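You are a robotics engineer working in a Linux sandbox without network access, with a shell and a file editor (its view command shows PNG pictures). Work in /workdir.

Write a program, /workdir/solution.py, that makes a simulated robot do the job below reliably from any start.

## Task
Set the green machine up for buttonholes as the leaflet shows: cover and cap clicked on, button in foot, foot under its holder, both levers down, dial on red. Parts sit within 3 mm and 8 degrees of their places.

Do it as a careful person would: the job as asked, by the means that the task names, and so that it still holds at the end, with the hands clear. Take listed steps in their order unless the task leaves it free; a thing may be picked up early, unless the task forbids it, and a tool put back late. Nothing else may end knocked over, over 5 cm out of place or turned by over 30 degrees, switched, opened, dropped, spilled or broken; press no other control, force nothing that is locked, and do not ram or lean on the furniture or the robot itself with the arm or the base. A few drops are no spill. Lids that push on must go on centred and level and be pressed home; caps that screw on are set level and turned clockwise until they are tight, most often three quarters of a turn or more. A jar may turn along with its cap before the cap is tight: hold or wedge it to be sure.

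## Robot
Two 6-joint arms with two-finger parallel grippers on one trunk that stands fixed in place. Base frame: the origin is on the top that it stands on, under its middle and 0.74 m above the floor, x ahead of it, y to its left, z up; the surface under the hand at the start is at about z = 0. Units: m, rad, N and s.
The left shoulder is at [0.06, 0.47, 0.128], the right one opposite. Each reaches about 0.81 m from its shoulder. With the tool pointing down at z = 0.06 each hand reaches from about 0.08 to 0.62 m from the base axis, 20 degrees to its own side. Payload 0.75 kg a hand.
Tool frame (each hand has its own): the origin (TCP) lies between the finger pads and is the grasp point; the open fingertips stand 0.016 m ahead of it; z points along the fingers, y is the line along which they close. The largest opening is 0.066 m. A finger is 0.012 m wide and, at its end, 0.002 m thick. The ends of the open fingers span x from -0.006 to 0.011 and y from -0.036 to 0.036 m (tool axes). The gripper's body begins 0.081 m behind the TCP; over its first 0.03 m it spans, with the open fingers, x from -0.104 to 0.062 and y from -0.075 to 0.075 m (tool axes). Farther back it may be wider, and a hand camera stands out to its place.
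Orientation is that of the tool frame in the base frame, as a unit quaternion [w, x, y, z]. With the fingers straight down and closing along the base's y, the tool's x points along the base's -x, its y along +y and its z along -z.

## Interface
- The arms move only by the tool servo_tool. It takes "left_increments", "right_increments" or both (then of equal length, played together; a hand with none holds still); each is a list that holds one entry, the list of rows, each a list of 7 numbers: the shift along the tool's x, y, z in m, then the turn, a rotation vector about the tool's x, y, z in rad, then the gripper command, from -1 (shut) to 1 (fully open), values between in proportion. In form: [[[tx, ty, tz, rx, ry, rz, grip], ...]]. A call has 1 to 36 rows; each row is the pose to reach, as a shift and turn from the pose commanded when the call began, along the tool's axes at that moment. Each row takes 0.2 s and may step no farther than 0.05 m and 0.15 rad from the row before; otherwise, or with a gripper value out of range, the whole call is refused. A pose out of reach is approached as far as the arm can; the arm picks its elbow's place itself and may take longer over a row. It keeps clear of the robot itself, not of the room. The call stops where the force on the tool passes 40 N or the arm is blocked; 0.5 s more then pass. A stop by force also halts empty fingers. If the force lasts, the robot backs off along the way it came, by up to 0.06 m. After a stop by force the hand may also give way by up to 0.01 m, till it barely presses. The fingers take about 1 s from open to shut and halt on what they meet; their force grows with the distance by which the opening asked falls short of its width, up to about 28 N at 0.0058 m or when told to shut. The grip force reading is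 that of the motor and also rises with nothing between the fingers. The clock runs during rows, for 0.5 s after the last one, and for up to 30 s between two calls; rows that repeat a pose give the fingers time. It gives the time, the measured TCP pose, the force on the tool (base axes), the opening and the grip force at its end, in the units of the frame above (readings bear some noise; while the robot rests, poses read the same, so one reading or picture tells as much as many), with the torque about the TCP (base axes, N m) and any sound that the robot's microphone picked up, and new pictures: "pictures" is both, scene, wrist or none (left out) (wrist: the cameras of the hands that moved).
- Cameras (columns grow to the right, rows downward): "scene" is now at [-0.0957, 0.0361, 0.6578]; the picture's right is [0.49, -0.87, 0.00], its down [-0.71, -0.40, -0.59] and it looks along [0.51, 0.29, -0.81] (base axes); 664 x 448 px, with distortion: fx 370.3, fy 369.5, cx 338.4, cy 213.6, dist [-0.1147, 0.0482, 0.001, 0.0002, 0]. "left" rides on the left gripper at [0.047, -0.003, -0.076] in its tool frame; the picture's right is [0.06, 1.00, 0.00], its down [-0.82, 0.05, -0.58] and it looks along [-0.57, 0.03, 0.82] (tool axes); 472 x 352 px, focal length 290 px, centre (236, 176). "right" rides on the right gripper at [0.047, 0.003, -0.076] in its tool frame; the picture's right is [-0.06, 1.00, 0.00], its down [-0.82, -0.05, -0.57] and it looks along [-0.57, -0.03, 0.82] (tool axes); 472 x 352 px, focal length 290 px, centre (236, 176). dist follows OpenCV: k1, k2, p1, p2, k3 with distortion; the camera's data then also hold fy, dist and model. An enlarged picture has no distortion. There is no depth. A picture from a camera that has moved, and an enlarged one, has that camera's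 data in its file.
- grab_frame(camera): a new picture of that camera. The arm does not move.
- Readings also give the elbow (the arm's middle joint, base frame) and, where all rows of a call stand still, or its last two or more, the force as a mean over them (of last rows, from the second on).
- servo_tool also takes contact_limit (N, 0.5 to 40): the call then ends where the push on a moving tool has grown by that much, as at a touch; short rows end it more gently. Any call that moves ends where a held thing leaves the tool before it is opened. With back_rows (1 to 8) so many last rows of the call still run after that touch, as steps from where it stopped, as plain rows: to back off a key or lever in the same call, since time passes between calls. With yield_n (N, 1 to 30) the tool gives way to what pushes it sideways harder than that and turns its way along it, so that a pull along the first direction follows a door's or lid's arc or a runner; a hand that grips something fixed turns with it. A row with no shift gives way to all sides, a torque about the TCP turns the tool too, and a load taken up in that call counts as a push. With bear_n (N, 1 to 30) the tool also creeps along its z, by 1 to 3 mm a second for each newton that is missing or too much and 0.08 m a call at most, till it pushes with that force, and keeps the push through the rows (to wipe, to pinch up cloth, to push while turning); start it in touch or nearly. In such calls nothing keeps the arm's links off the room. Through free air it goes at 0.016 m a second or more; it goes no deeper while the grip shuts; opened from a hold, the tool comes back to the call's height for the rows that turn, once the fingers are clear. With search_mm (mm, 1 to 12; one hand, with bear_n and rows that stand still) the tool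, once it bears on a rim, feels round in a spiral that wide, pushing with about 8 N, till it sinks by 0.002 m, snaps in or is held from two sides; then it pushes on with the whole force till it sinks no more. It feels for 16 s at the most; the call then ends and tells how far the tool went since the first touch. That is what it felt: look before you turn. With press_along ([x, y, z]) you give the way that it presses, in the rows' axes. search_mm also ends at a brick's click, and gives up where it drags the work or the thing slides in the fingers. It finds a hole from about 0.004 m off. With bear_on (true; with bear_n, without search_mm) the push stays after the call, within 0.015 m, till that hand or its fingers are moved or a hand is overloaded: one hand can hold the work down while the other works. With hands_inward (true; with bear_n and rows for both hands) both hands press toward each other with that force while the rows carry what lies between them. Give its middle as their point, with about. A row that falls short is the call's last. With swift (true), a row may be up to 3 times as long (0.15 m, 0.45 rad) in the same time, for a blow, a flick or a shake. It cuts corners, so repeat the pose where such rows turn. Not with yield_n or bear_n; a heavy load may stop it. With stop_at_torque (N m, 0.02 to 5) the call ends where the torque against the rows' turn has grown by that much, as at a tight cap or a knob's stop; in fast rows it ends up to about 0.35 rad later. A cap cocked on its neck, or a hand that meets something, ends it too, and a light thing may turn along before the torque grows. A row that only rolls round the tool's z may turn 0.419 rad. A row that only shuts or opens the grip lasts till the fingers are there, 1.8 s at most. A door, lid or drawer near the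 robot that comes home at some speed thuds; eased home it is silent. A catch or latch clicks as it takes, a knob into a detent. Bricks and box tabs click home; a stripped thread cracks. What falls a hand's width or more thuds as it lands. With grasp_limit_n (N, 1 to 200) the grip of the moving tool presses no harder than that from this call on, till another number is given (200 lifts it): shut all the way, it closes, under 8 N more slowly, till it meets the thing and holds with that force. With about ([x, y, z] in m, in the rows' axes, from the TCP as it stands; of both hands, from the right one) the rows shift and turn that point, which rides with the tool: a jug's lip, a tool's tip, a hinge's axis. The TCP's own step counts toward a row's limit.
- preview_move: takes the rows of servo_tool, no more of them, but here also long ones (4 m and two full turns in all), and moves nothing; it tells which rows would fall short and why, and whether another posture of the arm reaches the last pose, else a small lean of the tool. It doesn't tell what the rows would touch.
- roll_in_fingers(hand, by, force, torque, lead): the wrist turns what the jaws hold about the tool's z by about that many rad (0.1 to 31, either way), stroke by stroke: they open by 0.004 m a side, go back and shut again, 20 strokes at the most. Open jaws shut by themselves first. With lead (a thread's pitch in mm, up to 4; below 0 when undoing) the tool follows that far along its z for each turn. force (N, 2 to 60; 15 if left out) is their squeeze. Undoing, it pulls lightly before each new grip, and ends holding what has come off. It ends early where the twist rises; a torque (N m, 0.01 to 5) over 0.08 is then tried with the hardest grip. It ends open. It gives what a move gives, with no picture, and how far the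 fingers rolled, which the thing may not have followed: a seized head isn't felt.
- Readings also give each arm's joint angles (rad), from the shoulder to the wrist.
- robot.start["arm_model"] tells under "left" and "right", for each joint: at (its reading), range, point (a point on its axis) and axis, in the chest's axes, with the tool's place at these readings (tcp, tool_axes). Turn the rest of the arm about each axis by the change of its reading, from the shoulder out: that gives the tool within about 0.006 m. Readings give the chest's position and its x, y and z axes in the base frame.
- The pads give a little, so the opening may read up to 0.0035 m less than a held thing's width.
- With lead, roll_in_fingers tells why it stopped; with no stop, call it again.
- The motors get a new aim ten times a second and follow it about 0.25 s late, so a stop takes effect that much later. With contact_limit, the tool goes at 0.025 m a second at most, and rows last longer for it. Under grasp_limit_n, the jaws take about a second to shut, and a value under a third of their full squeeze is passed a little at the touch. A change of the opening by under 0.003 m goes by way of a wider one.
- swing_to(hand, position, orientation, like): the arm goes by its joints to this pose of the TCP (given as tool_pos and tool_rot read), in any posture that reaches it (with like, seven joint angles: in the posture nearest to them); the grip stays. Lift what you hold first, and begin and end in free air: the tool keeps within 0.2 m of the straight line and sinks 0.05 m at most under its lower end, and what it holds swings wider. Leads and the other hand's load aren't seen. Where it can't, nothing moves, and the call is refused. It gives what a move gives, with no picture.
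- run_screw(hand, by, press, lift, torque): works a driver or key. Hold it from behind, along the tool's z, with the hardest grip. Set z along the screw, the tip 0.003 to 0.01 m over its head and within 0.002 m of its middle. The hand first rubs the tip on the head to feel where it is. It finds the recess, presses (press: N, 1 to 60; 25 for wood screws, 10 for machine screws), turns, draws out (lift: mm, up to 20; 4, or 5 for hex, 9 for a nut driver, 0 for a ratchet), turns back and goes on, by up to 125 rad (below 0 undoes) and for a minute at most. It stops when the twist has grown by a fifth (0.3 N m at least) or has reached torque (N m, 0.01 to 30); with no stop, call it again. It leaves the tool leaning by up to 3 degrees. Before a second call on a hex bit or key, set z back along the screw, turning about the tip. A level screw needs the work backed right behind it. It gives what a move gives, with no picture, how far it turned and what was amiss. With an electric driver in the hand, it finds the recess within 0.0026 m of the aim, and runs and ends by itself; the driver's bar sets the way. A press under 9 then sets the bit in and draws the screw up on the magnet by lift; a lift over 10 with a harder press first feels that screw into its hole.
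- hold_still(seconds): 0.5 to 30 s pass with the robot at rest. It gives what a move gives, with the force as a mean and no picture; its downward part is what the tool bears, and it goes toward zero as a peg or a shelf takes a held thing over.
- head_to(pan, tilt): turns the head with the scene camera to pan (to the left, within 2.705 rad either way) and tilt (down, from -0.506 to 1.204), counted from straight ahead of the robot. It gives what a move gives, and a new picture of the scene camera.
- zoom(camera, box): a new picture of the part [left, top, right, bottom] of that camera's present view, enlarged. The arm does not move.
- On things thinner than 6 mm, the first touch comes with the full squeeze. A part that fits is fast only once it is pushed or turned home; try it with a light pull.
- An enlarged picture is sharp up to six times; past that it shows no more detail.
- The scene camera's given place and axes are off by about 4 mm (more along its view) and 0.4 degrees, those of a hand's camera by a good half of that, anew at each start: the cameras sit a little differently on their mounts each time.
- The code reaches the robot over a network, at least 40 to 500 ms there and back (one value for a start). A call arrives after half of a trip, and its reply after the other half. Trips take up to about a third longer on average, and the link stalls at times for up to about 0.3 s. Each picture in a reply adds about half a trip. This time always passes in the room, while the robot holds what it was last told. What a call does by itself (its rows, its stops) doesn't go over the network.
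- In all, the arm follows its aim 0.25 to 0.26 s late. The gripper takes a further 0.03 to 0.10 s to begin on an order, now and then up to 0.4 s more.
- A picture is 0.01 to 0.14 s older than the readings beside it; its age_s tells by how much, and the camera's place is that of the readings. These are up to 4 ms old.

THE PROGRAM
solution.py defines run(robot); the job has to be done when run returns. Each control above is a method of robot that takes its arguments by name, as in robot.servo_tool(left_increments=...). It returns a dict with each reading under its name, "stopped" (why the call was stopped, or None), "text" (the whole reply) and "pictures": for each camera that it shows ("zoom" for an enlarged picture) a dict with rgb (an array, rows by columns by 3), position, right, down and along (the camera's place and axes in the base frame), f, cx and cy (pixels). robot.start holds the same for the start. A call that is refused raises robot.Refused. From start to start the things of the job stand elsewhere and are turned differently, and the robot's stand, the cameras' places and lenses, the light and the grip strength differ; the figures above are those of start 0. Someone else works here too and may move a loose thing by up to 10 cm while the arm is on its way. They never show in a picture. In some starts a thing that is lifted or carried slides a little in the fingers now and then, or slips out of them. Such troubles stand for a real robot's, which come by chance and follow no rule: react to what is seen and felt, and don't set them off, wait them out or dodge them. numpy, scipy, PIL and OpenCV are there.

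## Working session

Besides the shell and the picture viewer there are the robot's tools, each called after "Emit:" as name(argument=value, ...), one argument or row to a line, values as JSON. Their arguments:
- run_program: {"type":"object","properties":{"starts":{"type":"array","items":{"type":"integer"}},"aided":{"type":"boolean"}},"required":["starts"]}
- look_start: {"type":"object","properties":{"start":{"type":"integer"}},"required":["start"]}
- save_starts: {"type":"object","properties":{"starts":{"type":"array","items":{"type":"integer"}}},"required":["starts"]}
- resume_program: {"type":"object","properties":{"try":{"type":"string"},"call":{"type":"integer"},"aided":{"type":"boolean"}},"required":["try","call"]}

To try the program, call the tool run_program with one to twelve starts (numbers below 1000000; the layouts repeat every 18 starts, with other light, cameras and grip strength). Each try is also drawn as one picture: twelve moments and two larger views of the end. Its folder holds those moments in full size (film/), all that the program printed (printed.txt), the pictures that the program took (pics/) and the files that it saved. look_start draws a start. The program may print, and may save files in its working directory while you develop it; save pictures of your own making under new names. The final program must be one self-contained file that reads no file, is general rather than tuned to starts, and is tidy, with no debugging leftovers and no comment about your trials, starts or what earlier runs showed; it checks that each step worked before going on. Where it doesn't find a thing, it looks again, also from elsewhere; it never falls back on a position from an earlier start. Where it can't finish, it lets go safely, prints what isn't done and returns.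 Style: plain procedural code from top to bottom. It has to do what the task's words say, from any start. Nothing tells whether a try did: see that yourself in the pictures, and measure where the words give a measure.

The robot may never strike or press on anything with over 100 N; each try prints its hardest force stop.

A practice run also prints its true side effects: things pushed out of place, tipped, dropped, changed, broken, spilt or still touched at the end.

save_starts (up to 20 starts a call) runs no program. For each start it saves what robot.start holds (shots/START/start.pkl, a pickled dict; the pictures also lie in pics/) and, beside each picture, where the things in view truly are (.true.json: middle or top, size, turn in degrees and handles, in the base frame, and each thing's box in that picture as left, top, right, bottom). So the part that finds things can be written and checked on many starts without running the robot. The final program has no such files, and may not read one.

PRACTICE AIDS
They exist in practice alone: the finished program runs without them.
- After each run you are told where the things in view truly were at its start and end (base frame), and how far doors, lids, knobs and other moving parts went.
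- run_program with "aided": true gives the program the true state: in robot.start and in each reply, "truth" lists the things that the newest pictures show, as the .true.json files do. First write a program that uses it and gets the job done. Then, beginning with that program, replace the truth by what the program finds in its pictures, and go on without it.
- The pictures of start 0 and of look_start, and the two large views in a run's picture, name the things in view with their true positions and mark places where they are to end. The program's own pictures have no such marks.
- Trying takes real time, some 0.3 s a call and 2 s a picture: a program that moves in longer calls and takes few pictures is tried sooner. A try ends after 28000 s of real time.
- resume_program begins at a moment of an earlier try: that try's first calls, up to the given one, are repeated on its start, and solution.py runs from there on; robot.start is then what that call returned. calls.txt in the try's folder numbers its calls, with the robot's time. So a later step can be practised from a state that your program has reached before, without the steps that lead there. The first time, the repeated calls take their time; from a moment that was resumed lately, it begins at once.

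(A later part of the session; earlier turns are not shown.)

View /workdir/runs/044_start68/film.png

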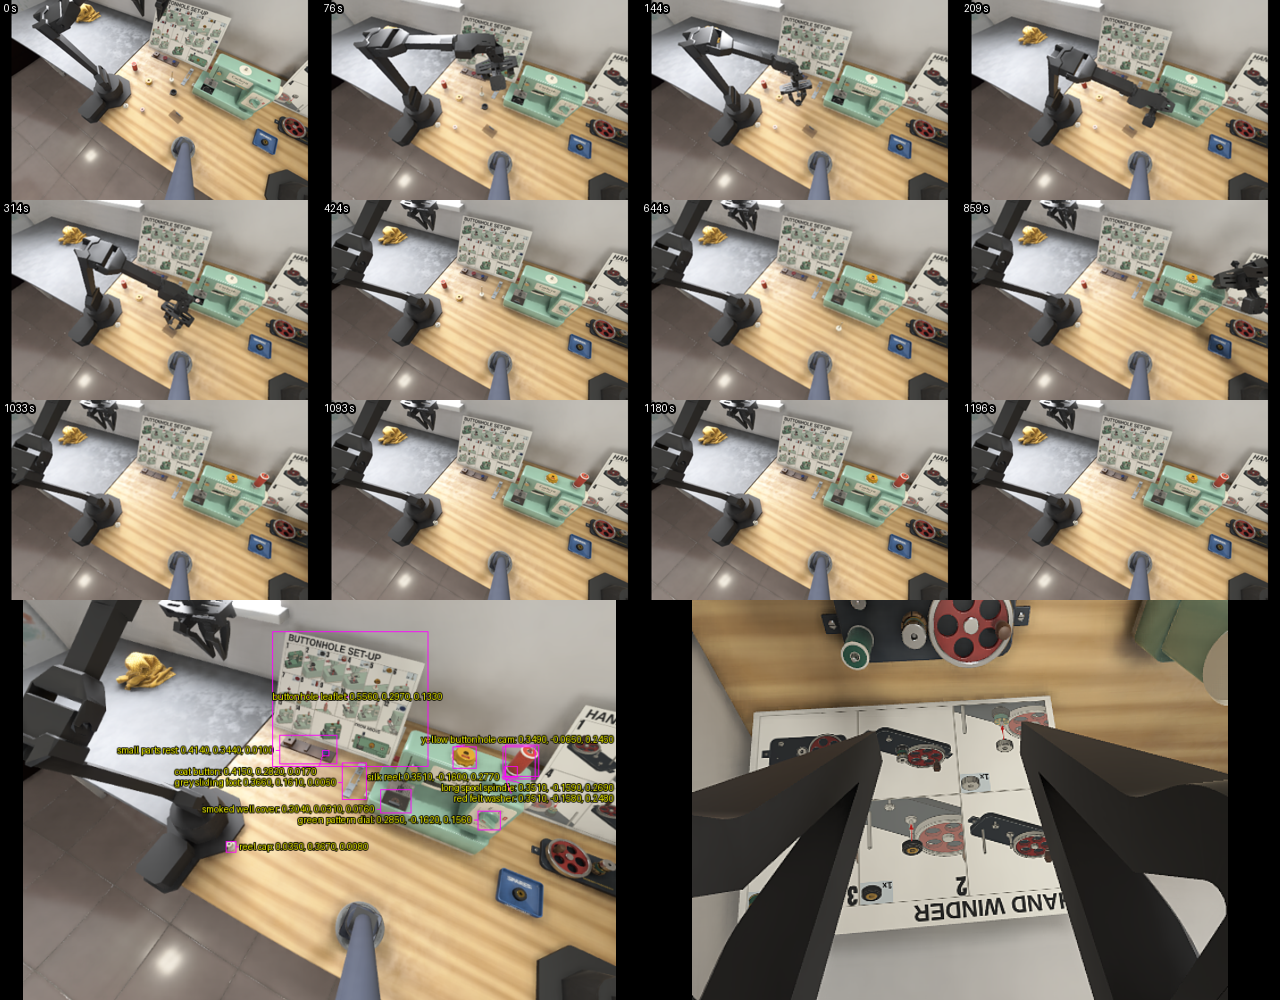

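```bash
cd /workdir; cat src/j_plan.py; cat src/g_bulk.py; tail -n 60 runs/044_start68/calls.txt | cut -c1-160; ls runs/044_start68/pics | tail -n 50 | tr '\n' ' '
```

```text
# ---------------------------------------------------------------- choosing grips and places

# Where the fingertips take a part, and how wide it is there (mm).
GRIPS = {'basket': ((0, 0, 9), 35), 'bobbin': ((0, 0, 8.5), 20), 'cover': ((-16.2, 0, 5.5), 26.2), 'cam': ((0, 0, 9.5), 35.4),
         'spindle': ((0, 0, 14), 26), 'felt': ((0, 0, 0), 28), 'reel': ((0, 0, 36), 29.4), 'cap': ((0, 0, 7.5), 16.2),
         'foot': ((-57, 0, 3.5), 21), 'button': ((0, 0, 0.8), 20)}
SIDES, ENDS, ALL_ROUND = (0, 180), (90, 270), range(0, 360, 20)
OTHER_GRIPS = {'foot': [(SIDES, (-18, 0, 0.8), 21), (SIDES, (26, 0, 0.8), 21), (ENDS, (-57.2, 0, 3.5), 16.3), (ENDS, (62.7, 0, 3.7), 5.5)],
               'cover': [(ENDS, (-16.2, 0, 5), 5.7)], 'spindle': [(ALL_ROUND, (0, 0, 72), 5.4)]}
KEYED = ('basket', 'cover', 'cam', 'foot')
FLAT_SIDED = ('cover', 'foot')

# A part's place on the machine (the button's on the foot), the heights above it at which it enters and is let go, and from where it comes (mm).
SEATS = {'basket': ((0, 0, FLOOR), 4.4, 0, (-15, 0, 42)), 'bobbin': ((0, 0, FLOOR + 1.5), 12.5, 5.5, (-15, 0, 42)),
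         'cover': ((0, 0, BED - 2.6), 2.7, 0, (-25, 0, 22)), 'cam': ((45.2, -96.1, TOP + 0.3), 10, 0, (0, 0, 30)),
         'spindle': ((47, -190, TOP - 12.5), 12.5, 0, (0, 0, 35)), 'felt': ((47, -190, TOP + 8.1), 69.4, 0, (0, 0, 90)),
         'reel': ((47, -190, TOP + 12.1), 65.4, 0, (0, 0, 85)), 'cap': ((47, -190, TOP + 66.1), 11.4, 0, (0, 0, 32)),
         'foot': ((71.9, 0, BED), 0.5, 0.8, (0, 65, 8)), 'button': ((49.5, 0, 2.9), 3.9, 9, (0, 15, 28))}

# The hands, headings and leans with which a part can be put on the machine, the best first.
AT_WELL = [('left', 180, -35), ('left', 180, -30), ('left', 180, -40)]
ON_TOP = [('right', heading, lean) for lean in (-25, -32) for heading in (-135, -150, -120, -165, -105, 180, -90)]
PLACINGS = {'basket': AT_WELL, 'bobbin': AT_WELL, 'cover': AT_WELL, 'foot': [('left', 180, -42), ('left', 180, -47)],
            'cam': [('left', heading, lean) for lean in (-35, -42) for heading in (120, 135, 105, 150, 90, 165, 75)] + ON_TOP,
            'spindle': ON_TOP, 'felt': ON_TOP, 'reel': ON_TOP, 'cap': ON_TOP,
            'button': [('left', heading, lean) for lean in (-35, -32, -29, -26) for heading in (60, 65, 70, 75, 80)]}
BENEATH = {'bobbin': ['basket'], 'felt': ['spindle'], 'button': ['foot']}
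CATCHES = {'cover': 2.5, 'cap': 15}
HOVER, SPARE_GAP = 0.05, 0.013


def seat_of(name):
    return things['foot' if name == 'button' else 'machine'] @ pose(np.array(SEATS[name][0]) * MM)


def seat_ways(name):
    """The heights over its seat at which a part enters and is let go, and the way from the seat to where it comes from."""
    _, entry, release, away = SEATS[name]
    return entry * MM, release * MM, things['machine'][:3, :3] @ away * MM


def tip_pose(point, heading, lean):
    """The tool's pose with the lowest part of the fingertips at a point (mm, degrees)."""
    tip = TIP + X * 2.5 * MM * np.clip(lean / 25, -1, 1)
    return pose(np.array(point) * MM, tool_axes(heading * DEG, lean * DEG)) @ pose(-tip)


def heading_of(T):
    return np.arctan2(-T[0, 1], T[1, 1])


def lean_of(T):
    return np.arctan2(-T[2, 0], -T[2, 2])


def backed(T, by=HOVER):
    return T @ pose(-Z * by)


def leeway(hand, poses, gaps, but=(), spare=0.1):
    """How much more room than it needs the empty hand has at these poses; the need grows from the fingertips backward."""
    qs = [solve(hand, T, spare) for T in poses]
    if any(q is None or q[2] < JOINT_LOW[2] + 2 * spare for q in qs) or np.abs(np.diff(qs + qs[:1], axis=0)[:-1]).max(initial=0) > 0.9:
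        return -1.0
    balls, around_it = np.vstack([BODY, *map(finger_balls, np.atleast_1d(gaps))]), obstacles(but)
    need = np.r_[np.clip(0.14 * (0.01 - balls[:, 2]), 0, 0.01), 0.01]
    return min((room_at(hand, q, balls, around_it, -0.007) - need).min() for q in qs)


def pick_room(hand, name, grasp, width, but=()):
    return leeway(hand, [grasp, backed(grasp, 0.02), backed(grasp), shifted(grasp, 0.03 * Z)], (width, width + SPARE_GAP), (name, *but))


def placings(name):
    """Those of a part's placings for which there is room now."""
    (point, width), (entry, release, away), found = GRIPS[name], seat_ways(name), []
    for hand, heading, lean in PLACINGS[name]:
        T = seat_of(name) @ tip_pose(point, heading, lean)
        poses = [shifted(T, by) for by in (Z * release, Z * max(entry, release), away)]
        found.append((min(leeway(hand, poses, (width + 4) * MM, [name] + BENEATH.get(name, [])), 0), (hand, heading, lean)))
    least = max(max(room for room, _ in found) - (0.0012 if name == 'button' else 0.004), -0.008)
    return [way for room, way in found if room >= least]


def best_pick(name, place, grips, but=()):
    """Of these grips (hand, heading on the part, lean, point, width), the best at a place; with its worth."""
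    best = (-1.0, None)
    for rank, (hand, heading, lean, point, width) in enumerate(grips):
        grasp = place @ tip_pose(point, heading, lean)
        room = pick_room(hand, name, grasp, width * MM, but)
        if room > -0.001:
            q = solve(hand, grasp)
            worth = 1 + min(room, 0.004) * 150 - 0.3 * rank / len(grips) - 0.1 * abs(q[3]) - 0.04 * np.abs(q - arms[hand]['q']).sum()
            if name in BARS:
                worth += 200 * np.clip(leeway(hand, [shifted(grasp, -0.003 * Z)], (width * MM, width * MM + 0.006), [name]), -0.004, 0)
            pick = {'hand': hand, 'grasp': grasp, 'point': np.array(point) * MM, 'width': width * MM, 'grip': grips[rank]}
            best = max(best, (worth, pick), key=lambda find: find[0])
    return best


def fitting_grips(name):
    """The grips on a part with which it can be put on the machine."""
    ways = placings(name)
    if not ways:
        raise Trouble('no room to put the %s on the machine' % name)
    if name not in KEYED:
        ways = [(hand, heading, lean) for hand, lean in dict.fromkeys(way[::2] for way in ways) for heading in range(0, 360, 15)]
    return [way + GRIPS[name] for way in ways]


def free_places(name, near):
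    """Poses at which a part could stand on the table, clear of the rest, the nearest to a point first."""
    places, around_it = np.mgrid[0.1:0.42:0.03, -0.15:0.46:0.03, 0:1].reshape(3, -1).T, obstacles([name])
    places = places[room_for(np.column_stack([places + 0.005 * Z, np.zeros(len(places))]), around_it, -1) > 0.045]
    for place in places[np.argsort(np.linalg.norm(places - near, axis=1))]:
        for turn in (0, -45, 45, -90, 90) if name in KEYED else (0,):
            T = pose(place, Z * turn * DEG)
            if room_for(moved_balls(T, part_balls(name)), around_it, -1).min() > 0.02:
                yield T


def stand_for(name, hand, hold, width, then):
    """Where a part that is held so can be put down and, if grips are given, be taken again with one of them, also if it lands a little off."""
    near = (0.25, 0.36, 0) if not then else (0.19, -0.03, 0) if 'right' in (hand, then[0][0]) else (0.22, 0.2, 0)
    for _, T in zip(range(120), free_places(name, near)):
        turns = [T] if name in KEYED else [T @ pose(turn=Z * a * DEG) for a in range(0, 360, 30)]
        room, T = max(((min(pick_room(hand, name, turn @ inv(hold), width), 0.002), turn) for turn in turns), key=lambda find: find[0])
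        if room > 0 and (not then or all(best_pick(name, shifted(T, 0.004 * off), then)[0] > 0.85 for off in (X, Y, -X, -Y))):
            return T
    return None


def plan_pick(name, then):
    """A grip for a part: one of the wanted ones if it can be had, else one from which they can be reached."""
    pick = best_pick(name, things[name], then)[1]
    if pick:
        return {**pick, 'fits': True}
    for headings, point, width in [(SIDES if name in FLAT_SIDED else ALL_ROUND, *GRIPS[name])] + OTHER_GRIPS.get(name, []):
        for hand in OTHER:
            grips = [(hand, heading, lean, point, width) for lean in (-12, 0, -25, 15, -38, 30, -44) for heading in headings]
            while pick := best_pick(name, things[name], grips)[1]:
                if stand_for(name, hand, inv(pick['grasp']) @ things[name], pick['width'], then) is not None:
                    return {**pick, 'fits': False}
                grips = [grip for grip in grips if grip[2] != pick['grip'][2]]
    return None


# ---------------------------------------------------------------- the robot's bulk
# It is made of balls: rows of centre and radius.

TIP = np.array([3.5, 0, 16]) * MM
WIDEST = 0.066


def finger_section(depth, gap, side):
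    """A finger's least and greatest x and y, that many mm from its tip."""
    inner, outer = gap / MM / 2 + 0.098 * depth, gap / MM / 2 + min(2.8 + 0.39 * depth, 23)
    return (-1.3 - 0.36 * min(depth, 50), 8.3 + 0.21 * depth + 0.45 * np.clip(depth - 32, 0, 28)), (side * inner, side * outer)


def fingers(gap):
    """The fingers' edges as the hand's camera sees them, and their hulls."""
    edges, hulls = [], []
    for side in (1, -1):
        ((back, front), (inner, outer)), (x, y) = finger_section(0, gap, side), finger_section(30, gap, side)
        edges += [line((front, outer, 16), (x[1], y[1], -14), -X, ANY, DARK, 2), line((back, inner, 16), (x[0], y[0], -14), side * Y, ANY, DARK, 2),
                  line((back, inner, 16), (front, inner, 16), side * Y, ANY, DARK, 0.8)]
        hulls.append(np.array([(x, y, 16 - d) for d in (0, 32) for x in finger_section(d, gap, side)[0]
                               for y in finger_section(d, gap, side)[1]] + [(-22, inner + side * 6, -46)]) * MM)
        hulls.append(np.array([(x, inner + side * y, z) for x, z in ((15, -16), (-14, -16), (-22, -50), (31, -44), (28, -62))
                               for y in (-z * 0.098 + 1, 15)]) * MM)
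        hulls.append(np.array([(x, inner + side * y, z) for x, z in ((20, -44), (-22, -44), (28, -62)) for y in (15, 60)]) * MM)
    return {**model(edges), 'hulls': hulls}


def box_balls(low, high, radius):
    """Small balls along a box's edges and over its faces."""
    low, high = low + 0.7 * radius, np.maximum(high - 0.7 * radius, low + 0.7 * radius)
    steps = [np.linspace(a, b, int(np.ceil((b - a) / (2.2 * radius))) + 1) for a, b in zip(low, high)]
    points = np.array(np.meshgrid(*steps)).reshape(3, -1).T
    points = points[((points == low) | (points == high)).any(1)]
    return np.column_stack([points, np.full(len(points), radius)])


def finger_balls(gap):
    rows = []
    for side in (1, -1):
        for depth in (1.4, 3.5, 6.5, 10, 14, 19, 25, 32, 40, 50, 62, 74):
            (back, front), (inner, outer) = finger_section(depth, gap, side)
            radius = abs(outer - inner) / 2
            rows += [(x, (inner + outer) / 2, 16 - depth, radius) for x in np.linspace(back + 0.8 * radius, front - 0.8 * radius, 4)]
    return np.array(rows) * MM


def part_balls(name):
    """Balls that stand for a held part."""
    rows = [box_balls(low, high, np.clip((high - low).min() / 1.4, 1.5 * MM, 3 * MM)) for low, high in SHAPES[name]['boxes']]
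    for x, y, radius, low, high in SHAPES[name]['drums']:
        size = min(radius, (high - low) / 2, 4 * MM)
        heights = np.linspace(low + size, high - size, int((high - low) / size / 2) + 1)
        rows.append([(x + a, y + b, z, size) for z in heights for a, b, _ in around(12 if radius > size else 1, radius - size, 0)])
    return np.vstack(rows)


BODY = np.vstack([box_balls(*b, radius * MM) for b, radius in (
    (box((-14, 30), (-75, 75), (-92, -64)), 8), (box((-25, 28), (-30, 30), (-135, -90)), 10), (box((28, 62), (-9, 9), (-111, -76)), 6),
    (box((-108, -55), (-23, 23), (-138, -95)), 7), (box((-55, -25), (-15, 15), (-138, -115)), 8))]
    + [[(0, 0, -z * MM, 0.037) for z in (150, 175, 200)]])


# The robot itself keeps these balls of the hand off the middle of the arm's base.
GUARD = np.array([(0, 33, -35, 146), (0, -33, -35, 146), (0, 43, -99, 160), (0, -43, -99, 160), (-66, 0, -103, 134),
                  (-121, 46, -130, 97), (-121, -46, -130, 97)]) * MM


def moved_balls(T, balls):
    return np.column_stack([apply(T, balls[:, :3]), balls[:, 3:]])


def arm_balls(hand, q):
    """The upper arm and the forearm."""
    frames = links(hand, q)
    shoulder, elbow, wrist = (frames[k][:3, 3] for k in (1, 2, 4))
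    points = np.vstack([np.linspace(shoulder, elbow, 7)[2:], np.linspace(elbow, wrist, 10)[1:]])
    return np.column_stack([points, np.r_[np.full(4, 0.055), 0.06, 0.05, 0.05, np.full(7, 0.036)]])


def distances(shape, points):
    """How far each point, given in the shape's frame, lies outside it."""
    out = np.full(len(points), 1.0)
    for low, high in shape['boxes']:
        d = np.maximum(low - points, points - high)
        out = np.minimum(out, np.sqrt((np.maximum(d, 0) ** 2).sum(1)) + np.minimum(d.max(1), 0))
    for x, y, radius, low, high in shape['drums']:
        a, b = np.hypot(points[:, 0] - x, points[:, 1] - y) - radius, np.maximum(low - points[:, 2], points[:, 2] - high)
        out = np.minimum(out, np.hypot(np.maximum(a, 0), np.maximum(b, 0)) + np.minimum(np.maximum(a, b), 0))
    return out


def room_for(balls, obstacles, table=0.0):
    """How far each ball is from the table and from the obstacles (pairs of shape and pose), up to 0.05 m."""
    room = np.minimum(balls[:, 2] - balls[:, 3] - table, 0.05)
    for shape, T in obstacles:
        if 'bounds' not in shape:
            points = np.vstack(corners(shape))
            shape['bounds'] = points.min(0), points.max(0)
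        points = (balls[:, :3] - T[:3, 3]) @ T[:3, :3]
        near = np.maximum(shape['bounds'][0] - points, points - shape['bounds'][1]).max(1) < balls[:, 3] + room
        if near.any():
            room[near] = np.minimum(room[near], distances(shape, points[near]) - balls[near, 3])
    return room


# The robot's own stands; the walls, and the space to the right of the machine, which holds other people's things.
SHAPES['stands'] = model([np.zeros((0, 16))], [box((-150, 0), (435, 505), (0, 70)), box((-150, 0), (-505, -435), (0, 70))],
                         [drum(r, 0, top, (60, y)) for y in (470, -470) for r, top in ((104, 12), (68, 85), (50, 160))]
                         + [drum(48, 0, 45), drum(28, 0, 700)])
SHAPES['others'] = model([np.zeros((0, 16))], [box((-190, 30), (-430, -245), (0, 20)), box((-55, 220), (-670, -280), (0, 110)),
                                               box((165, 500), (-730, -210), (0, 290)), box((390, 500), (-900, 900), (0, 900)),
                                               box((-900, 500), (-900, -735), (0, 900))])
455 1062.9 s servo_tool
456 1064.5 s servo_tool
457 1066.5 s servo_tool
458 1068.2 s servo_tool
459 1069.9 s servo_tool
460 1071.3 s servo_tool
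461 1073.0 s servo_tool
462 1074.5 s servo_tool
463 1076.8 s servo_tool
464 1079.4 s servo_tool
465 1084.1 s servo_tool
466 1084.6 s grab_frame
467 1091.9 s servo_tool
468 1093.5 s head_to
469 1094.3 s zoom
470 1095.0 s zoom
471 1095.8 s zoom
472 1096.5 s zoom
473 1105.3 s servo_tool
474 1108.9 s servo_tool
475 1109.4 s grab_frame
476 1118.5 s servo_tool
477 1120.6 s servo_tool
478 1121.0 s grab_frame
479 1126.0 s servo_tool
480 1132.2 s servo_tool
481 1135.8 s servo_tool
482 1136.4 s grab_frame
483 1143.7 s servo_tool
484 1145.5 s servo_tool
485 1146.0 s grab_frame
486 1155.5 s servo_tool
487 1156.0 s grab_frame
488 1164.4 s servo_tool
489 1166.9 s servo_tool
490 1168.3 s head_to
491 1169.1 s zoom
492 1169.8 s zoom
493 1170.5 s zoom
494 1171.3 s zoom
495 1174.1 s head_to
496 1174.8 s zoom
497 1175.6 s zoom
498 1176.4 s zoom
499 1177.2 s zoom
500 1180.2 s head_to
501 1180.9 s zoom
502 1181.7 s zoom
503 1182.4 s zoom
504 1183.2 s zoom
505 1186.4 s head_to
506 1187.1 s zoom
507 1187.8 s zoom
508 1188.6 s zoom
509 1189.4 s zoom
510 1192.6 s head_to
511 1193.4 s zoom
512 1194.1 s zoom
513 1194.9 s zoom
514 1195.7 s zoom
536_scene.json 536_scene.png 537_zoom.json 537_zoom.png 538_zoom.json 538_zoom.png 539_zoom.json 539_zoom.png 540_zoom.json 540_zoom.png 541_scene.json 541_scene.png 542_zoom.json 542_zoom.png 543_zoom.json 543_zoom.png 544_zoom.json 544_zoom.png 545_zoom.json 545_zoom.png 546_scene.json 546_scene.png 547_zoom.json 547_zoom.png 548_zoom.json 548_zoom.png 549_zoom.json 549_zoom.png 550_zoom.json 550_zoom.png 551_scene.json 551_scene.png 552_zoom.json 552_zoom.png 553_zoom.json 553_zoom.png 554_zoom.json 554_zoom.png 555_zoom.json 555_zoom.png 556_scene.json 556_scene.png 557_zoom.json 557_zoom.png 558_zoom.json 558_zoom.png 559_zoom.json 559_zoom.png 560_zoom.json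 560_zoom.png 
```

```bash
cd /workdir; sed -n 1,270p src/k_hands.py; cat src/m_run.py
```

```text
# ---------------------------------------------------------------- taking a part

def part_pose(hand):
    return tool_pose(hand) @ arms[hand]['hold']


def spot(hand, name):
    """Looks at a loose part from near by and puts its pose right, also if it has been moved a little way."""
    view, before = hand_view(hand), things[name]
    if name in BARS and 'rest' in things:
        sight(hand, view, 'rest', level_freedoms(things['rest'], 0.003, 0.03))
    for _ in range(2):
        own = level_freedoms(things[name], 0.003, 0.06 if SYMMETRY.get(name, 1) else 0)
        if sight(hand, view, name, own, 0.5, 72 if name in ('basket', 'cam', 'bobbin', 'button') else 0) >= 0.5:
            return
        if things[name] is before:
            find_parts(view, [name], lambda places: np.linalg.norm(places - before[:3, 3], axis=1) < 0.12)
    raise lose(name)


def feel(hand, view, lost=False):
    """Finds how the part lies in the fingers, in which it may have slid or turned."""
    arm, tool = arms[hand], tool_pose(hand)
    name, T, pivot = arm['load'], tool @ arm['gripped'], apply(tool, TIP - 0.003 * Z)
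    shape = SHAPES[name]
    spin = freedoms(T[:3, 3], 0, (0, 0, 0.03 if name in KEYED else 0.1 * bool(SYMMETRY[name])), T[:3, :3])
    free = np.hstack([freedoms(pivot, (0.001, 0.0005, 0.001), (0.01, 0.02, 0.005), tool[:3, :3]), spin])
    slips = [(turned(T, tool[:3, 1] * a * DEG, pivot), abs(a) / 250) for a in range(-40, 41, 5)]
    slips += [(T @ pose(-Z * far * MM), 0.03) for far in range(6, {'spindle': 70 * lost, 'reel': 20}.get(name, 0), 6)]
    found, met = fit(view, shape, T, free, 10)[:2]
    for guesses, enough in (([(T, 0)], 0.58), (slips, 0.5)):
        plain = max(shown(view, shape, found), 0.01)
        for guess, doubt in guesses if met < enough or lost else []:
            slid, better = fit(view, shape, guess, free * 3, 30, tries=2)[:2]
            better = better * min(1, shown(view, shape, slid) / plain) - doubt
            if better > max(met + 0.02, 0.48):
                found, met = slid, better
    if met > 0.4:
        arm['hold'] = inv(tool) @ found
    if met > 0.48 and np.dot(gap_between(T, found), (1, 0.03)) > 0.003:
        arm['gripped'] = arm['hold']
    aim_view(hand, view)
    return met


def follow_part(name, grasp, before):
    """A grip that was planned for a part at another pose."""
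    return things[name] @ inv(before) @ grasp if name in KEYED else shifted(grasp, (things[name] - before)[:3, 3])


def close_on(hand, name, pick, grasp, gap):
    """Goes down to a grip and shuts the fingers. Tells whether they hold the part; if not, they draw back.
    Fingers that stop too wide have met something lower down, and those that shut too far have passed over the part."""
    arm = arms[hand]
    settle(hand, backed(grasp, 0.013), 0.0015)
    glide(hand, shifted(grasp, 0.004 * Z), 0.03)
    for again in (True, False):
        come_down(hand, grasp, 0.004, 0.001)
        relax(hand)
        hold = inv(tool_pose(hand)) @ things[name]
        set_gap(hand, 0)
        too_wide = arm['gap'] - pick['width'] + 0.001
        if abs(too_wide) < 0.003:
            hold = shifted(hold, -Y * apply(hold, pick['point'])[1])
            arm.update(load=name, pick=pick, width=pick['width'], hold=hold, gripped=hold, shut_at=arm['gap'])
            rise(hand, 0.004)
            return True
        set_gap(hand, gap)
        rise(hand, 0.005)
        if again:
            nudge(hand, shifted(tool_pose(hand), Z * (-0.003 if too_wide > 0 else 0.002)))
    glide(hand, backed(grasp))
    return False


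def take(name, then):
    """Takes a part and lifts it. Gives the hand, and whether it holds the part with one of the wanted grips."""
    for _ in range(6):
        pick = plan_pick(name, then) or make_room(name, then)
        hand, grasp, width, planned = pick['hand'], pick['grasp'], pick['width'], things[name]
        arms[hand]['grip'] = 2 * (width + SPARE_GAP) / WIDEST - 1
        go(hand, backed(grasp))
        spot(hand, name)
        moved_to = follow_part(name, grasp, planned)
        if np.dot(gap_between(moved_to, grasp), (1, 0.05)) > 0.02 or pick_room(hand, name, moved_to, width) < -0.003:
            continue
        glide(hand, backed(moved_to, 0.022))
        spot(hand, name)
        grasp = follow_part(name, grasp, planned)
        if np.dot(gap_between(moved_to, grasp), (1, 0.05)) < 0.008 and close_on(hand, name, pick, grasp, width + SPARE_GAP):
            glide(hand, shifted(grasp, 0.03 * Z))
            feel(hand, hand_view(hand))
            return hand, pick['fits']
    lose(name)
    raise Trouble('the %s could not be taken' % name)


def make_room(name, then):
    """Moves aside a neighbour that is in the way of every grip on a part. Gives the grip that this frees."""
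    near = [other for other in loose_parts() if other in things and 0 < gap_between(things[other], things[name])[0] < 0.13]
    for other in sorted(near, key=lambda other: gap_between(things[other], things[name])[0]):
        place = things.pop(other)
        helps = plan_pick(name, then)
        things[other] = place
        if helps and plan_pick(other, []):
            put_down(take(other, [])[0], [])
            if pick := plan_pick(name, then):
                return pick
    raise Trouble('no room to take the ' + name)


# ---------------------------------------------------------------- putting it down

def let_go(hand, wider):
    """Opens the fingers and draws them back."""
    arm = arms[hand]
    relax(hand)
    things[arm['load']] = part_pose(hand)
    set_gap(hand, arm['width'] + wider)
    arm['load'] = None
    rise(hand, 0.007)
    glide(hand, backed(tool_pose(hand), 0.038), 0.035)


def plan_stand(hand, then):
    """Where the held part is to be put down, and how it counts as held for that.
    One that has turned too far in the fingers is brought as near to upright as the hand can lean."""
    arm = arms[hand]
    point, (heading, lean) = arm['pick']['point'] / MM, arm['pick']['grip'][1:3]
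    leans = np.clip(lean_of(inv(arm['hold'])) / DEG, -44, 30), lean
    for hold, grips in [(arm['hold'], then)] + [(inv(tip_pose(point, heading, lean)), []) for lean in leans]:
        place = stand_for(arm['load'], hand, hold, arm['width'], grips)
        if place is not None:
            return place, hold
    raise Trouble('no room to put the %s down' % arm['load'])


def put_down(hand, then):
    """Stands the held part on the table, where it can be taken with one of those grips."""
    arm, name = arms[hand], arms[hand]['load']

    def over(height):
        T = place @ inv(hold)
        return shifted(T, Z * (height - room_for(moved_balls(T @ arm['hold'], part_balls(name)), []).min()))

    for _ in range(3):
        place, hold = plan_stand(hand, then)
        go(hand, over(0.03))
        if hold is not arm['hold']:
            break
        feel(hand, hand_view(hand))
        if pick_room(hand, name, place @ inv(arm['hold']), arm['width']) > -0.005:
            hold = arm['hold']
            break
    settle(hand, over(0.005), 0.003)
    dip(hand, apply(tool_pose(hand) - over(-0.002), TIP)[2], arm['hold'][:3, 3])
    let_go(hand, SPARE_GAP)
    things[name] = pose(things[name][:3, 3] * (1, 1, 0), Z * yaw_of(things[name]))
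    spot(hand, name)


def fetch(name):
    """Takes a part so that it can be put on the machine. Gives the hand, which stays empty if the part sits there already."""
    for other in loose_parts() if name == 'cover' else []:
        if other in things and (stands_on(other, name) or other == 'foot' and on_machine(other)):
            put_down(take_back(other) if on_machine(other) else take(other, [])[0], [])
    if on_machine(name):
        return take_back(name, name in CATCHES)
    for _ in range(4):
        then = fitting_grips(name)
        hand, fits = take(name, then)
        if fits:
            return hand
        put_down(hand, then)
    raise Trouble('no fitting grip on the ' + name)


# ---------------------------------------------------------------- putting it on the machine

def put_room(hand, seat, spare):
    name = arms[hand]['load']
    poses = [tool_at(hand, seat, by) for by in (Z * seat_ways(name)[1], seat_ways(name)[2])]
    return min(leeway(hand, poses, arms[hand]['width'], [name] + BENEATH.get(name, []), spare), 0)


def seat_for(hand):
    """The held part's seat; a round part is turned as suits the hand."""
    name, heading = arms[hand]['load'], heading_of(inv(arms[hand]['hold']))
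    turns = [0] if name in KEYED else dict.fromkeys(way[1] * DEG - heading for way in PLACINGS[name])
    return max((seat_of(name) @ pose(turn=Z * turn) for turn in turns), key=lambda seat: put_room(hand, seat, 0.1) + put_room(hand, seat, 0.03))


def look_round(hand, seat):
    """Looks how the part lies in the fingers and where the machine is, and whether that leaves the hand room at the seat."""
    name, view = arms[hand]['load'], hand_view(hand)
    feel(hand, view)
    sight(hand, view, 'machine')
    if name == 'button':
        sight(hand, view, 'foot', level_freedoms(things['foot'], 0.0008, 0.015))
    if put_room(hand, seat, 0.03) < -0.011:
        raise Trouble('the %s lies askew in the fingers' % name)


def tool_at(hand, seat, by):
    """The tool's pose that holds the part so far off its seat."""
    return shifted(seat, by) @ inv(arms[hand]['hold'])


def off_seat(hand, seat):
    return (part_pose(hand) - seat)[:3, 3]


def stir(hand, seat, radius, push):
    """Leads the part round in a widening spiral while it bears down."""
    start = shifted(tool_pose(hand), -Z * push)
    start[:2, 3] += (seat - part_pose(hand))[:2, 3]
    shares = np.r_[np.linspace(0.15, 1, 24), np.linspace(0.9, 0, 8)]
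    path = [solve(hand, shifted(start, radius * share * np.array([np.cos(k * 0.8), np.sin(k * 0.8), 0])), 0) for k, share in enumerate(shares)]
    follow(hand, [q for q in path if q is not None], learn=False)


def insert(hand, seat, entry, release):
    """Leads the held part into its hole or onto its pin, and down to where it is let go."""
    name = arms[hand]['load']
    goal, deep = max(release, entry - 0.008), max(entry - 0.005, (entry + release) / 2)
    glide(hand, tool_at(hand, seat, Z * max(entry + 0.009, 0.022 if name == 'basket' else 0)))
    for _ in range(4):
        glide(hand, tool_at(hand, seat, Z * (entry + 0.003)), 0.025)
        look_round(hand, seat)
        point = arms[hand]['hold'][:3, 3]
        drift = dip_step(hand, point, off_seat(hand, seat)[2] - entry)[1]
        settle(hand, tool_at(hand, seat, Z * (entry + 0.003) - drift), 0.0005, point, 0.002)
        dip(hand, off_seat(hand, seat)[2] - goal + 0.002, point)
        if off_seat(hand, seat)[2] > deep:
            stir(hand, seat, 0.003, 0.005)
            if deep < off_seat(hand, seat)[2] < entry - 0.002:
                dip(hand, off_seat(hand, seat)[2] - goal + 0.002, point)
        if off_seat(hand, seat)[2] < deep and (name != 'cover' or np.hypot(*off_seat(hand, seat)[:2]) < 0.0016):
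            break
        rise(hand, 0.005)
        glide(hand, tool_at(hand, seat, Z * (entry + 0.008)), 0.025)
    else:
        raise Trouble('the %s did not go on' % name)
    if goal > release:
        for level in np.arange(release + 0.005, goal - 0.008, 0.02)[::-1]:
            glide(hand, tool_at(hand, seat, Z * level), 0.03, False)
        glide(hand, tool_at(hand, seat, Z * (release - 0.003)), 0.03, False)


def lay(hand, seat, release, within):
    """Brings the held part just over its place, as exactly as the camera can tell."""
    name = arms[hand]['load']
    glide(hand, tool_at(hand, seat, Z * (release + 0.003)), 0.025)
    for k in range(9):
        look_round(hand, seat)
        if name == 'button':
            seat[:3, 3] = seat_of(name)[:3, 3]
        point = arms[hand]['hold'][:3, 3]
        if k == 0:
            come_down(hand, tool_at(hand, seat, Z * release), 0.0025, 0.0005, point)
        elif np.hypot(*off_seat(hand, seat)[:2]) < within * max(1, k / 4):
            return
        else:
            settle(hand, tool_at(hand, seat, Z * release), 0.0004, point, 0.002)
    raise Trouble('the %s did not come over its place' % name)


def near_seat(view, name, shape, seat, doubted):


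# ---------------------------------------------------------------- the job

STEPS = ['basket', 'bobbin', 'cover', 'cam', 'spindle', 'felt', 'reel', 'cap', 'foot', 'lifter', 'button', 'trip', 'dial']
CONTROLS = {'lifter': lower_lifter, 'trip': lower_trip, 'dial': turn_dial}


def empty_hands():
    for hand, arm in arms.items():
        if arm['load']:
            feel(hand, hand_view(hand), arm['width'] < arm['pick']['width'])
            put_down(hand, [])


def do_step(name, attempt):
    """One attempt at a step. After a trouble the hands are emptied first and may come nearer to the arms' bases;
    after a second one they also take their bearings anew."""
    since = len(sounds)
    for arm in arms.values():
        arm['nearer'] = 0.006 * min(attempt, 3)
    try:
        empty_hands()
        if attempt == 2:
            for hand in ('right', 'left'):
                get_bearings(hand)
        if name in CONTROLS:
            CONTROLS[name]()
        else:
            survey()
            install(name)
        done.append(name)
    except Trouble as trouble:
        print('%s: %s' % (name, trouble))
    if name == 'foot' and 'pop' in sounds[since:]:
        print('the cover has come loose')
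        done[:] = [step for step in done if step not in ('cover', 'foot')]
    if name == 'button' and 'click' in sounds[since:] and 'lifter' in done:
        print('the lifter may have come up')
        done.remove('lifter')


def do_steps():
    attempts = dict.fromkeys(STEPS, 0)
    while name := next((name for name in STEPS if name not in done), None):
        if attempts[name] == 7:
            raise Trouble('the step with the %s kept failing' % name)
        do_step(name, attempts[name])
        attempts[name] += 1


def withdraw():
    """Leaves nothing in the fingers and both hands clear."""
    for hand, arm in arms.items():
        try:
            if arm['load']:
                put_down(hand, [])
        except (Trouble, robot.Refused) as trouble:
            print(trouble)
        try:
            if not arm['load']:
                park(hand)
        except (Trouble, robot.Refused) as trouble:
            print(trouble)


def run(given):
    start_up(given)
    try:
        find_parts(find_fixtures(), PARTS)
        for hand in ('right', 'left'):
            get_bearings(hand)
        things['stands'] = pose(np.r_[(arms['left']['off'] + arms['right']['off'])[6:] / 2, 0])
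        do_steps()
    except (Trouble, robot.Refused) as trouble:
        print('Stopped: %s. Not done: %s.' % (trouble, ', '.join(name for name in STEPS if name not in done)))
    withdraw()
```

```bash
cd /workdir; grep -n "" runs/044_start68/calls.txt | sed -n 425,470p | cut -d: -f2 | tr '\n' ';'; echo; ls runs/044_start68/pics/*.png | sed 's/.*\///' | awk -F_ '$1>=478 && $1<=540' | tr '\n' ' '; sed -n 1,140p src/h_move.py
```

```text
425 998.8 s servo_tool;426 1000.7 s servo_tool;427 1002.5 s servo_tool;428 1004.3 s servo_tool;429 1007.3 s servo_tool;430 1009.2 s servo_tool;431 1011.4 s servo_tool;432 1013.6 s servo_tool;433 1015.5 s servo_tool;434 1017.0 s servo_tool;435 1018.4 s servo_tool;436 1020.8 s servo_tool;437 1023.4 s servo_tool;438 1024.0 s grab_frame;439 1032.8 s servo_tool;440 1035.8 s servo_tool;441 1037.3 s head_to;442 1038.0 s zoom;443 1038.8 s zoom;444 1039.6 s zoom;445 1040.3 s zoom;446 1049.1 s servo_tool;447 1049.7 s grab_frame;448 1052.2 s servo_tool;449 1052.7 s grab_frame;450 1054.5 s servo_tool;451 1056.3 s servo_tool;452 1058.0 s servo_tool;453 1059.9 s servo_tool;454 1061.3 s servo_tool;455 1062.9 s servo_tool;456 1064.5 s servo_tool;457 1066.5 s servo_tool;458 1068.2 s servo_tool;459 1069.9 s servo_tool;460 1071.3 s servo_tool;461 1073.0 s servo_tool;462 1074.5 s servo_tool;463 1076.8 s servo_tool;464 1079.4 s servo_tool;465 1084.1 s servo_tool;466 1084.6 s grab_frame;467 1091.9 s servo_tool;468 1093.5 s head_to;469 1094.3 s zoom;470 1095.0 s zoom;
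481_right.png 485_scene.png 486_zoom.png 487_zoom.png 488_zoom.png 489_zoom.png 491_left.png 493_left.png 510_left.png 513_scene.png 514_zoom.png 515_zoom.png 516_zoom.png 517_zoom.png 520_right.png 523_right.png 527_left.png 530_left.png 533_left.png 536_scene.png 537_zoom.png 538_zoom.png 539_zoom.png 540_zoom.png 

# ---------------------------------------------------------------- moving the arms
# An arm has three sets of joint angles: the commanded ones ('aim'), those that its motors read ('q'),
# and the true ones, which lie 'off' the read ones by what its camera has found out.

robot = None
arms = {}
things = {}
sounds = []
misses = []
done = []

PLAY = np.array([3, 12, 7, 3, 4, 4]) * 0.001
MOST_LAG = np.array([12, 40, 28, 20, 20, 20]) * 0.001
OFF_DOUBT = np.r_[np.array([1.2, 1.1, 1.1, 2.8, 2.2, 2.4]) * DEG, 0.005, 0.005]
MOUNT = {'left': pose(np.array([46.93, -2.88, -75.5]) * MM, np.array([-28.03, -26.43, 83.61]) * DEG),
         'right': pose(np.array([46.92, 2.83, -75.8]) * MM, np.array([-26.85, -28.50, 90.23]) * DEG)}
PARKED = np.array([0, -0.4, 1.5, 0, 1.9, 0])


class Trouble(Exception):
    """A step that did not work."""


def tool_moves(hand, q):
    """How the tool's place and turn change with each joint."""
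    twists = joint_twists(hand, q)
    return np.vstack([twists[:3] + np.cross(twists[3:].T, links(hand, q)[-1][:3, 3]).T, twists[3:]])


def take_readings(reply):
    for hand, arm in arms.items():
        if hand + '_joint angles' in reply:
            q = np.delete(reply[hand + '_joint angles'], 2) * MIRROR[hand]
            T, turn = links(hand, q)[-1], Rotation.from_quat(np.roll(reply[hand + '_tool_rot'], -1)).as_matrix()
            weights = np.repeat([10, 1.3], 3)
            moves = tool_moves(hand, q) * weights[:, None]
            miss = np.r_[reply[hand + '_tool_pos'] - T[:3, 3], turn_of(turn @ T[:3, :3].T)] * weights
            arm['q'] = q + np.linalg.solve(moves.T @ moves + np.eye(6), moves.T @ miss)
            arm['gap'] = reply[hand + '_finger_gap']
    for heard in re.findall('heard: (.*)', reply.get('text') or ''):
        sounds.extend(re.findall('[a-z]+', heard))
    return reply


def sag(q):
    """How far the read angles hang from the commanded ones under the arm's weight, and how its friction grows with it."""
    lever = 0.61 * np.sin(q[1] + ELBOW_SET) + 0.39 * np.sin(q[1] + q[2])
    lever += 0.09 * (np.sin(q[1] + q[2]) * np.cos(q[4]) + np.cos(q[1] + q[2]) * np.cos(q[3]) * np.sin(q[4]))
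    return np.array([0, 25 * lever - 3, 2, 0, 1, 0]) * 0.001, np.array([1, 0.33 + abs(lever), 1, 1, 1, 1])


def lag_of(hand):
    """How far friction holds the read angles back now."""
    hang, growth = sag(arms[hand]['q'])
    return (arms[hand]['q'] - arms[hand]['aim'] - hang) / growth


def aim_for(q, lag):
    hang, growth = sag(q)
    return q - hang - growth * lag


def true_joints(hand, q=None):
    return np.r_[arms[hand]['q'] if q is None else q, 0, 0] + arms[hand]['off']


def tool_pose(hand):
    return links(hand, true_joints(hand))[-1]


def solve(hand, T, spare=0.05):
    """The read angles at which the tool truly has this pose; None if they are out of range."""
    off = arms[hand]['off']
    q = joints_for(hand, shifted(T, -np.r_[off[6:], 0]))
    if q is not None:
        q = q - off[:6]
        if (q > JOINT_LOW + spare).all() and (q < JOINT_HIGH - spare).all() and q[4] > 0.3 and abs(q[3]) < 2.7:
            return q
    return None


def command(hand, aims):
    """Sends the commanded angles row by row. Tells whether the arm was stopped."""
    arm = arms[hand]
    aims = [a + (b - a) * (k + 1) / count for a, b in zip([arm['aim']] + aims, aims)
            for count in [steps_between(hand, a, b, 0.043)] for k in range(count)]
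    while aims:
        start, rows = inv(links(hand, arm['aim'])[-1]), []
        for aim in aims[:36]:
            step = start @ links(hand, aim)[-1]
            rows.append([*step[:3, 3].tolist(), *turn_of(step).tolist(), float(arm['grip'])])
            if np.linalg.norm(rows[-1][3:6]) > 2.6:
                break
        reply = take_readings(robot.servo_tool(**{hand + '_increments': [rows]}))
        arm['aim'], aims = aims[len(rows) - 1], aims[len(rows):]
        stopped = reply['stopped'] or 'out of reach' in reply['text']
        if "robot's body" in reply['text']:
            arm['barred'].append(arm['q'])
        if stopped:
            aim_anew(hand)
        if arm['load'] and arm['grip'] == -1 and arm['gap'] < max(arm['width'] - 0.006, 0.002):
            name = arm['load']
            if arm['gap'] > 0.002:
                arm['width'] = arm['gap'] + 0.001
                raise Trouble('the %s slid through the fingers' % name)
            arm['load'] = None
            del things[name]
            raise Trouble('the %s slipped out of the fingers' % name)
        if stopped:
            return True
    return False


def aim_anew(hand):
    """After a stop the commanded pose is not known; this commands the arm to where it is."""
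    arm = arms[hand]
    arm['aim'] = aim_for(arm['q'], 0)
    T = links(hand, arm['aim'])[-1]
    try:
        take_readings(robot.swing_to(hand=hand, position=T[:3, 3].tolist(), like=np.insert(arm['aim'] * MIRROR[hand], 2, 0).tolist(),
                                     orientation=np.roll(Rotation.from_matrix(T[:3, :3]).as_quat(), 1).tolist()))
    except robot.Refused:
        arm['aim'] = arm['q']


def follow(hand, path, learn=True):
    """Leads the read angles along a path; each joint's command runs ahead by what its friction holds it back."""
    arm = arms[hand]
    lag = lag_of(hand)
    turned_at, before, way, aims = arm['q'].copy(), arm['q'], np.zeros(6), []
    busy = np.abs(np.array(path) - before).max(0) > 0.0003
    for q in path:
        new_way = np.where(busy & (np.abs(q - before) > 1e-6), np.sign(q - before), way)
        turned_at = np.where(new_way != way, before, turned_at)
        new_lag = np.where(new_way > 0, arm['behind'], np.where(new_way < 0, arm['ahead'], lag))
        if not aims and np.abs(new_lag - lag).max() > 0.003:
            aims.append(aim_for(before, new_lag))
        before, way, lag = q, new_way, new_lag
```

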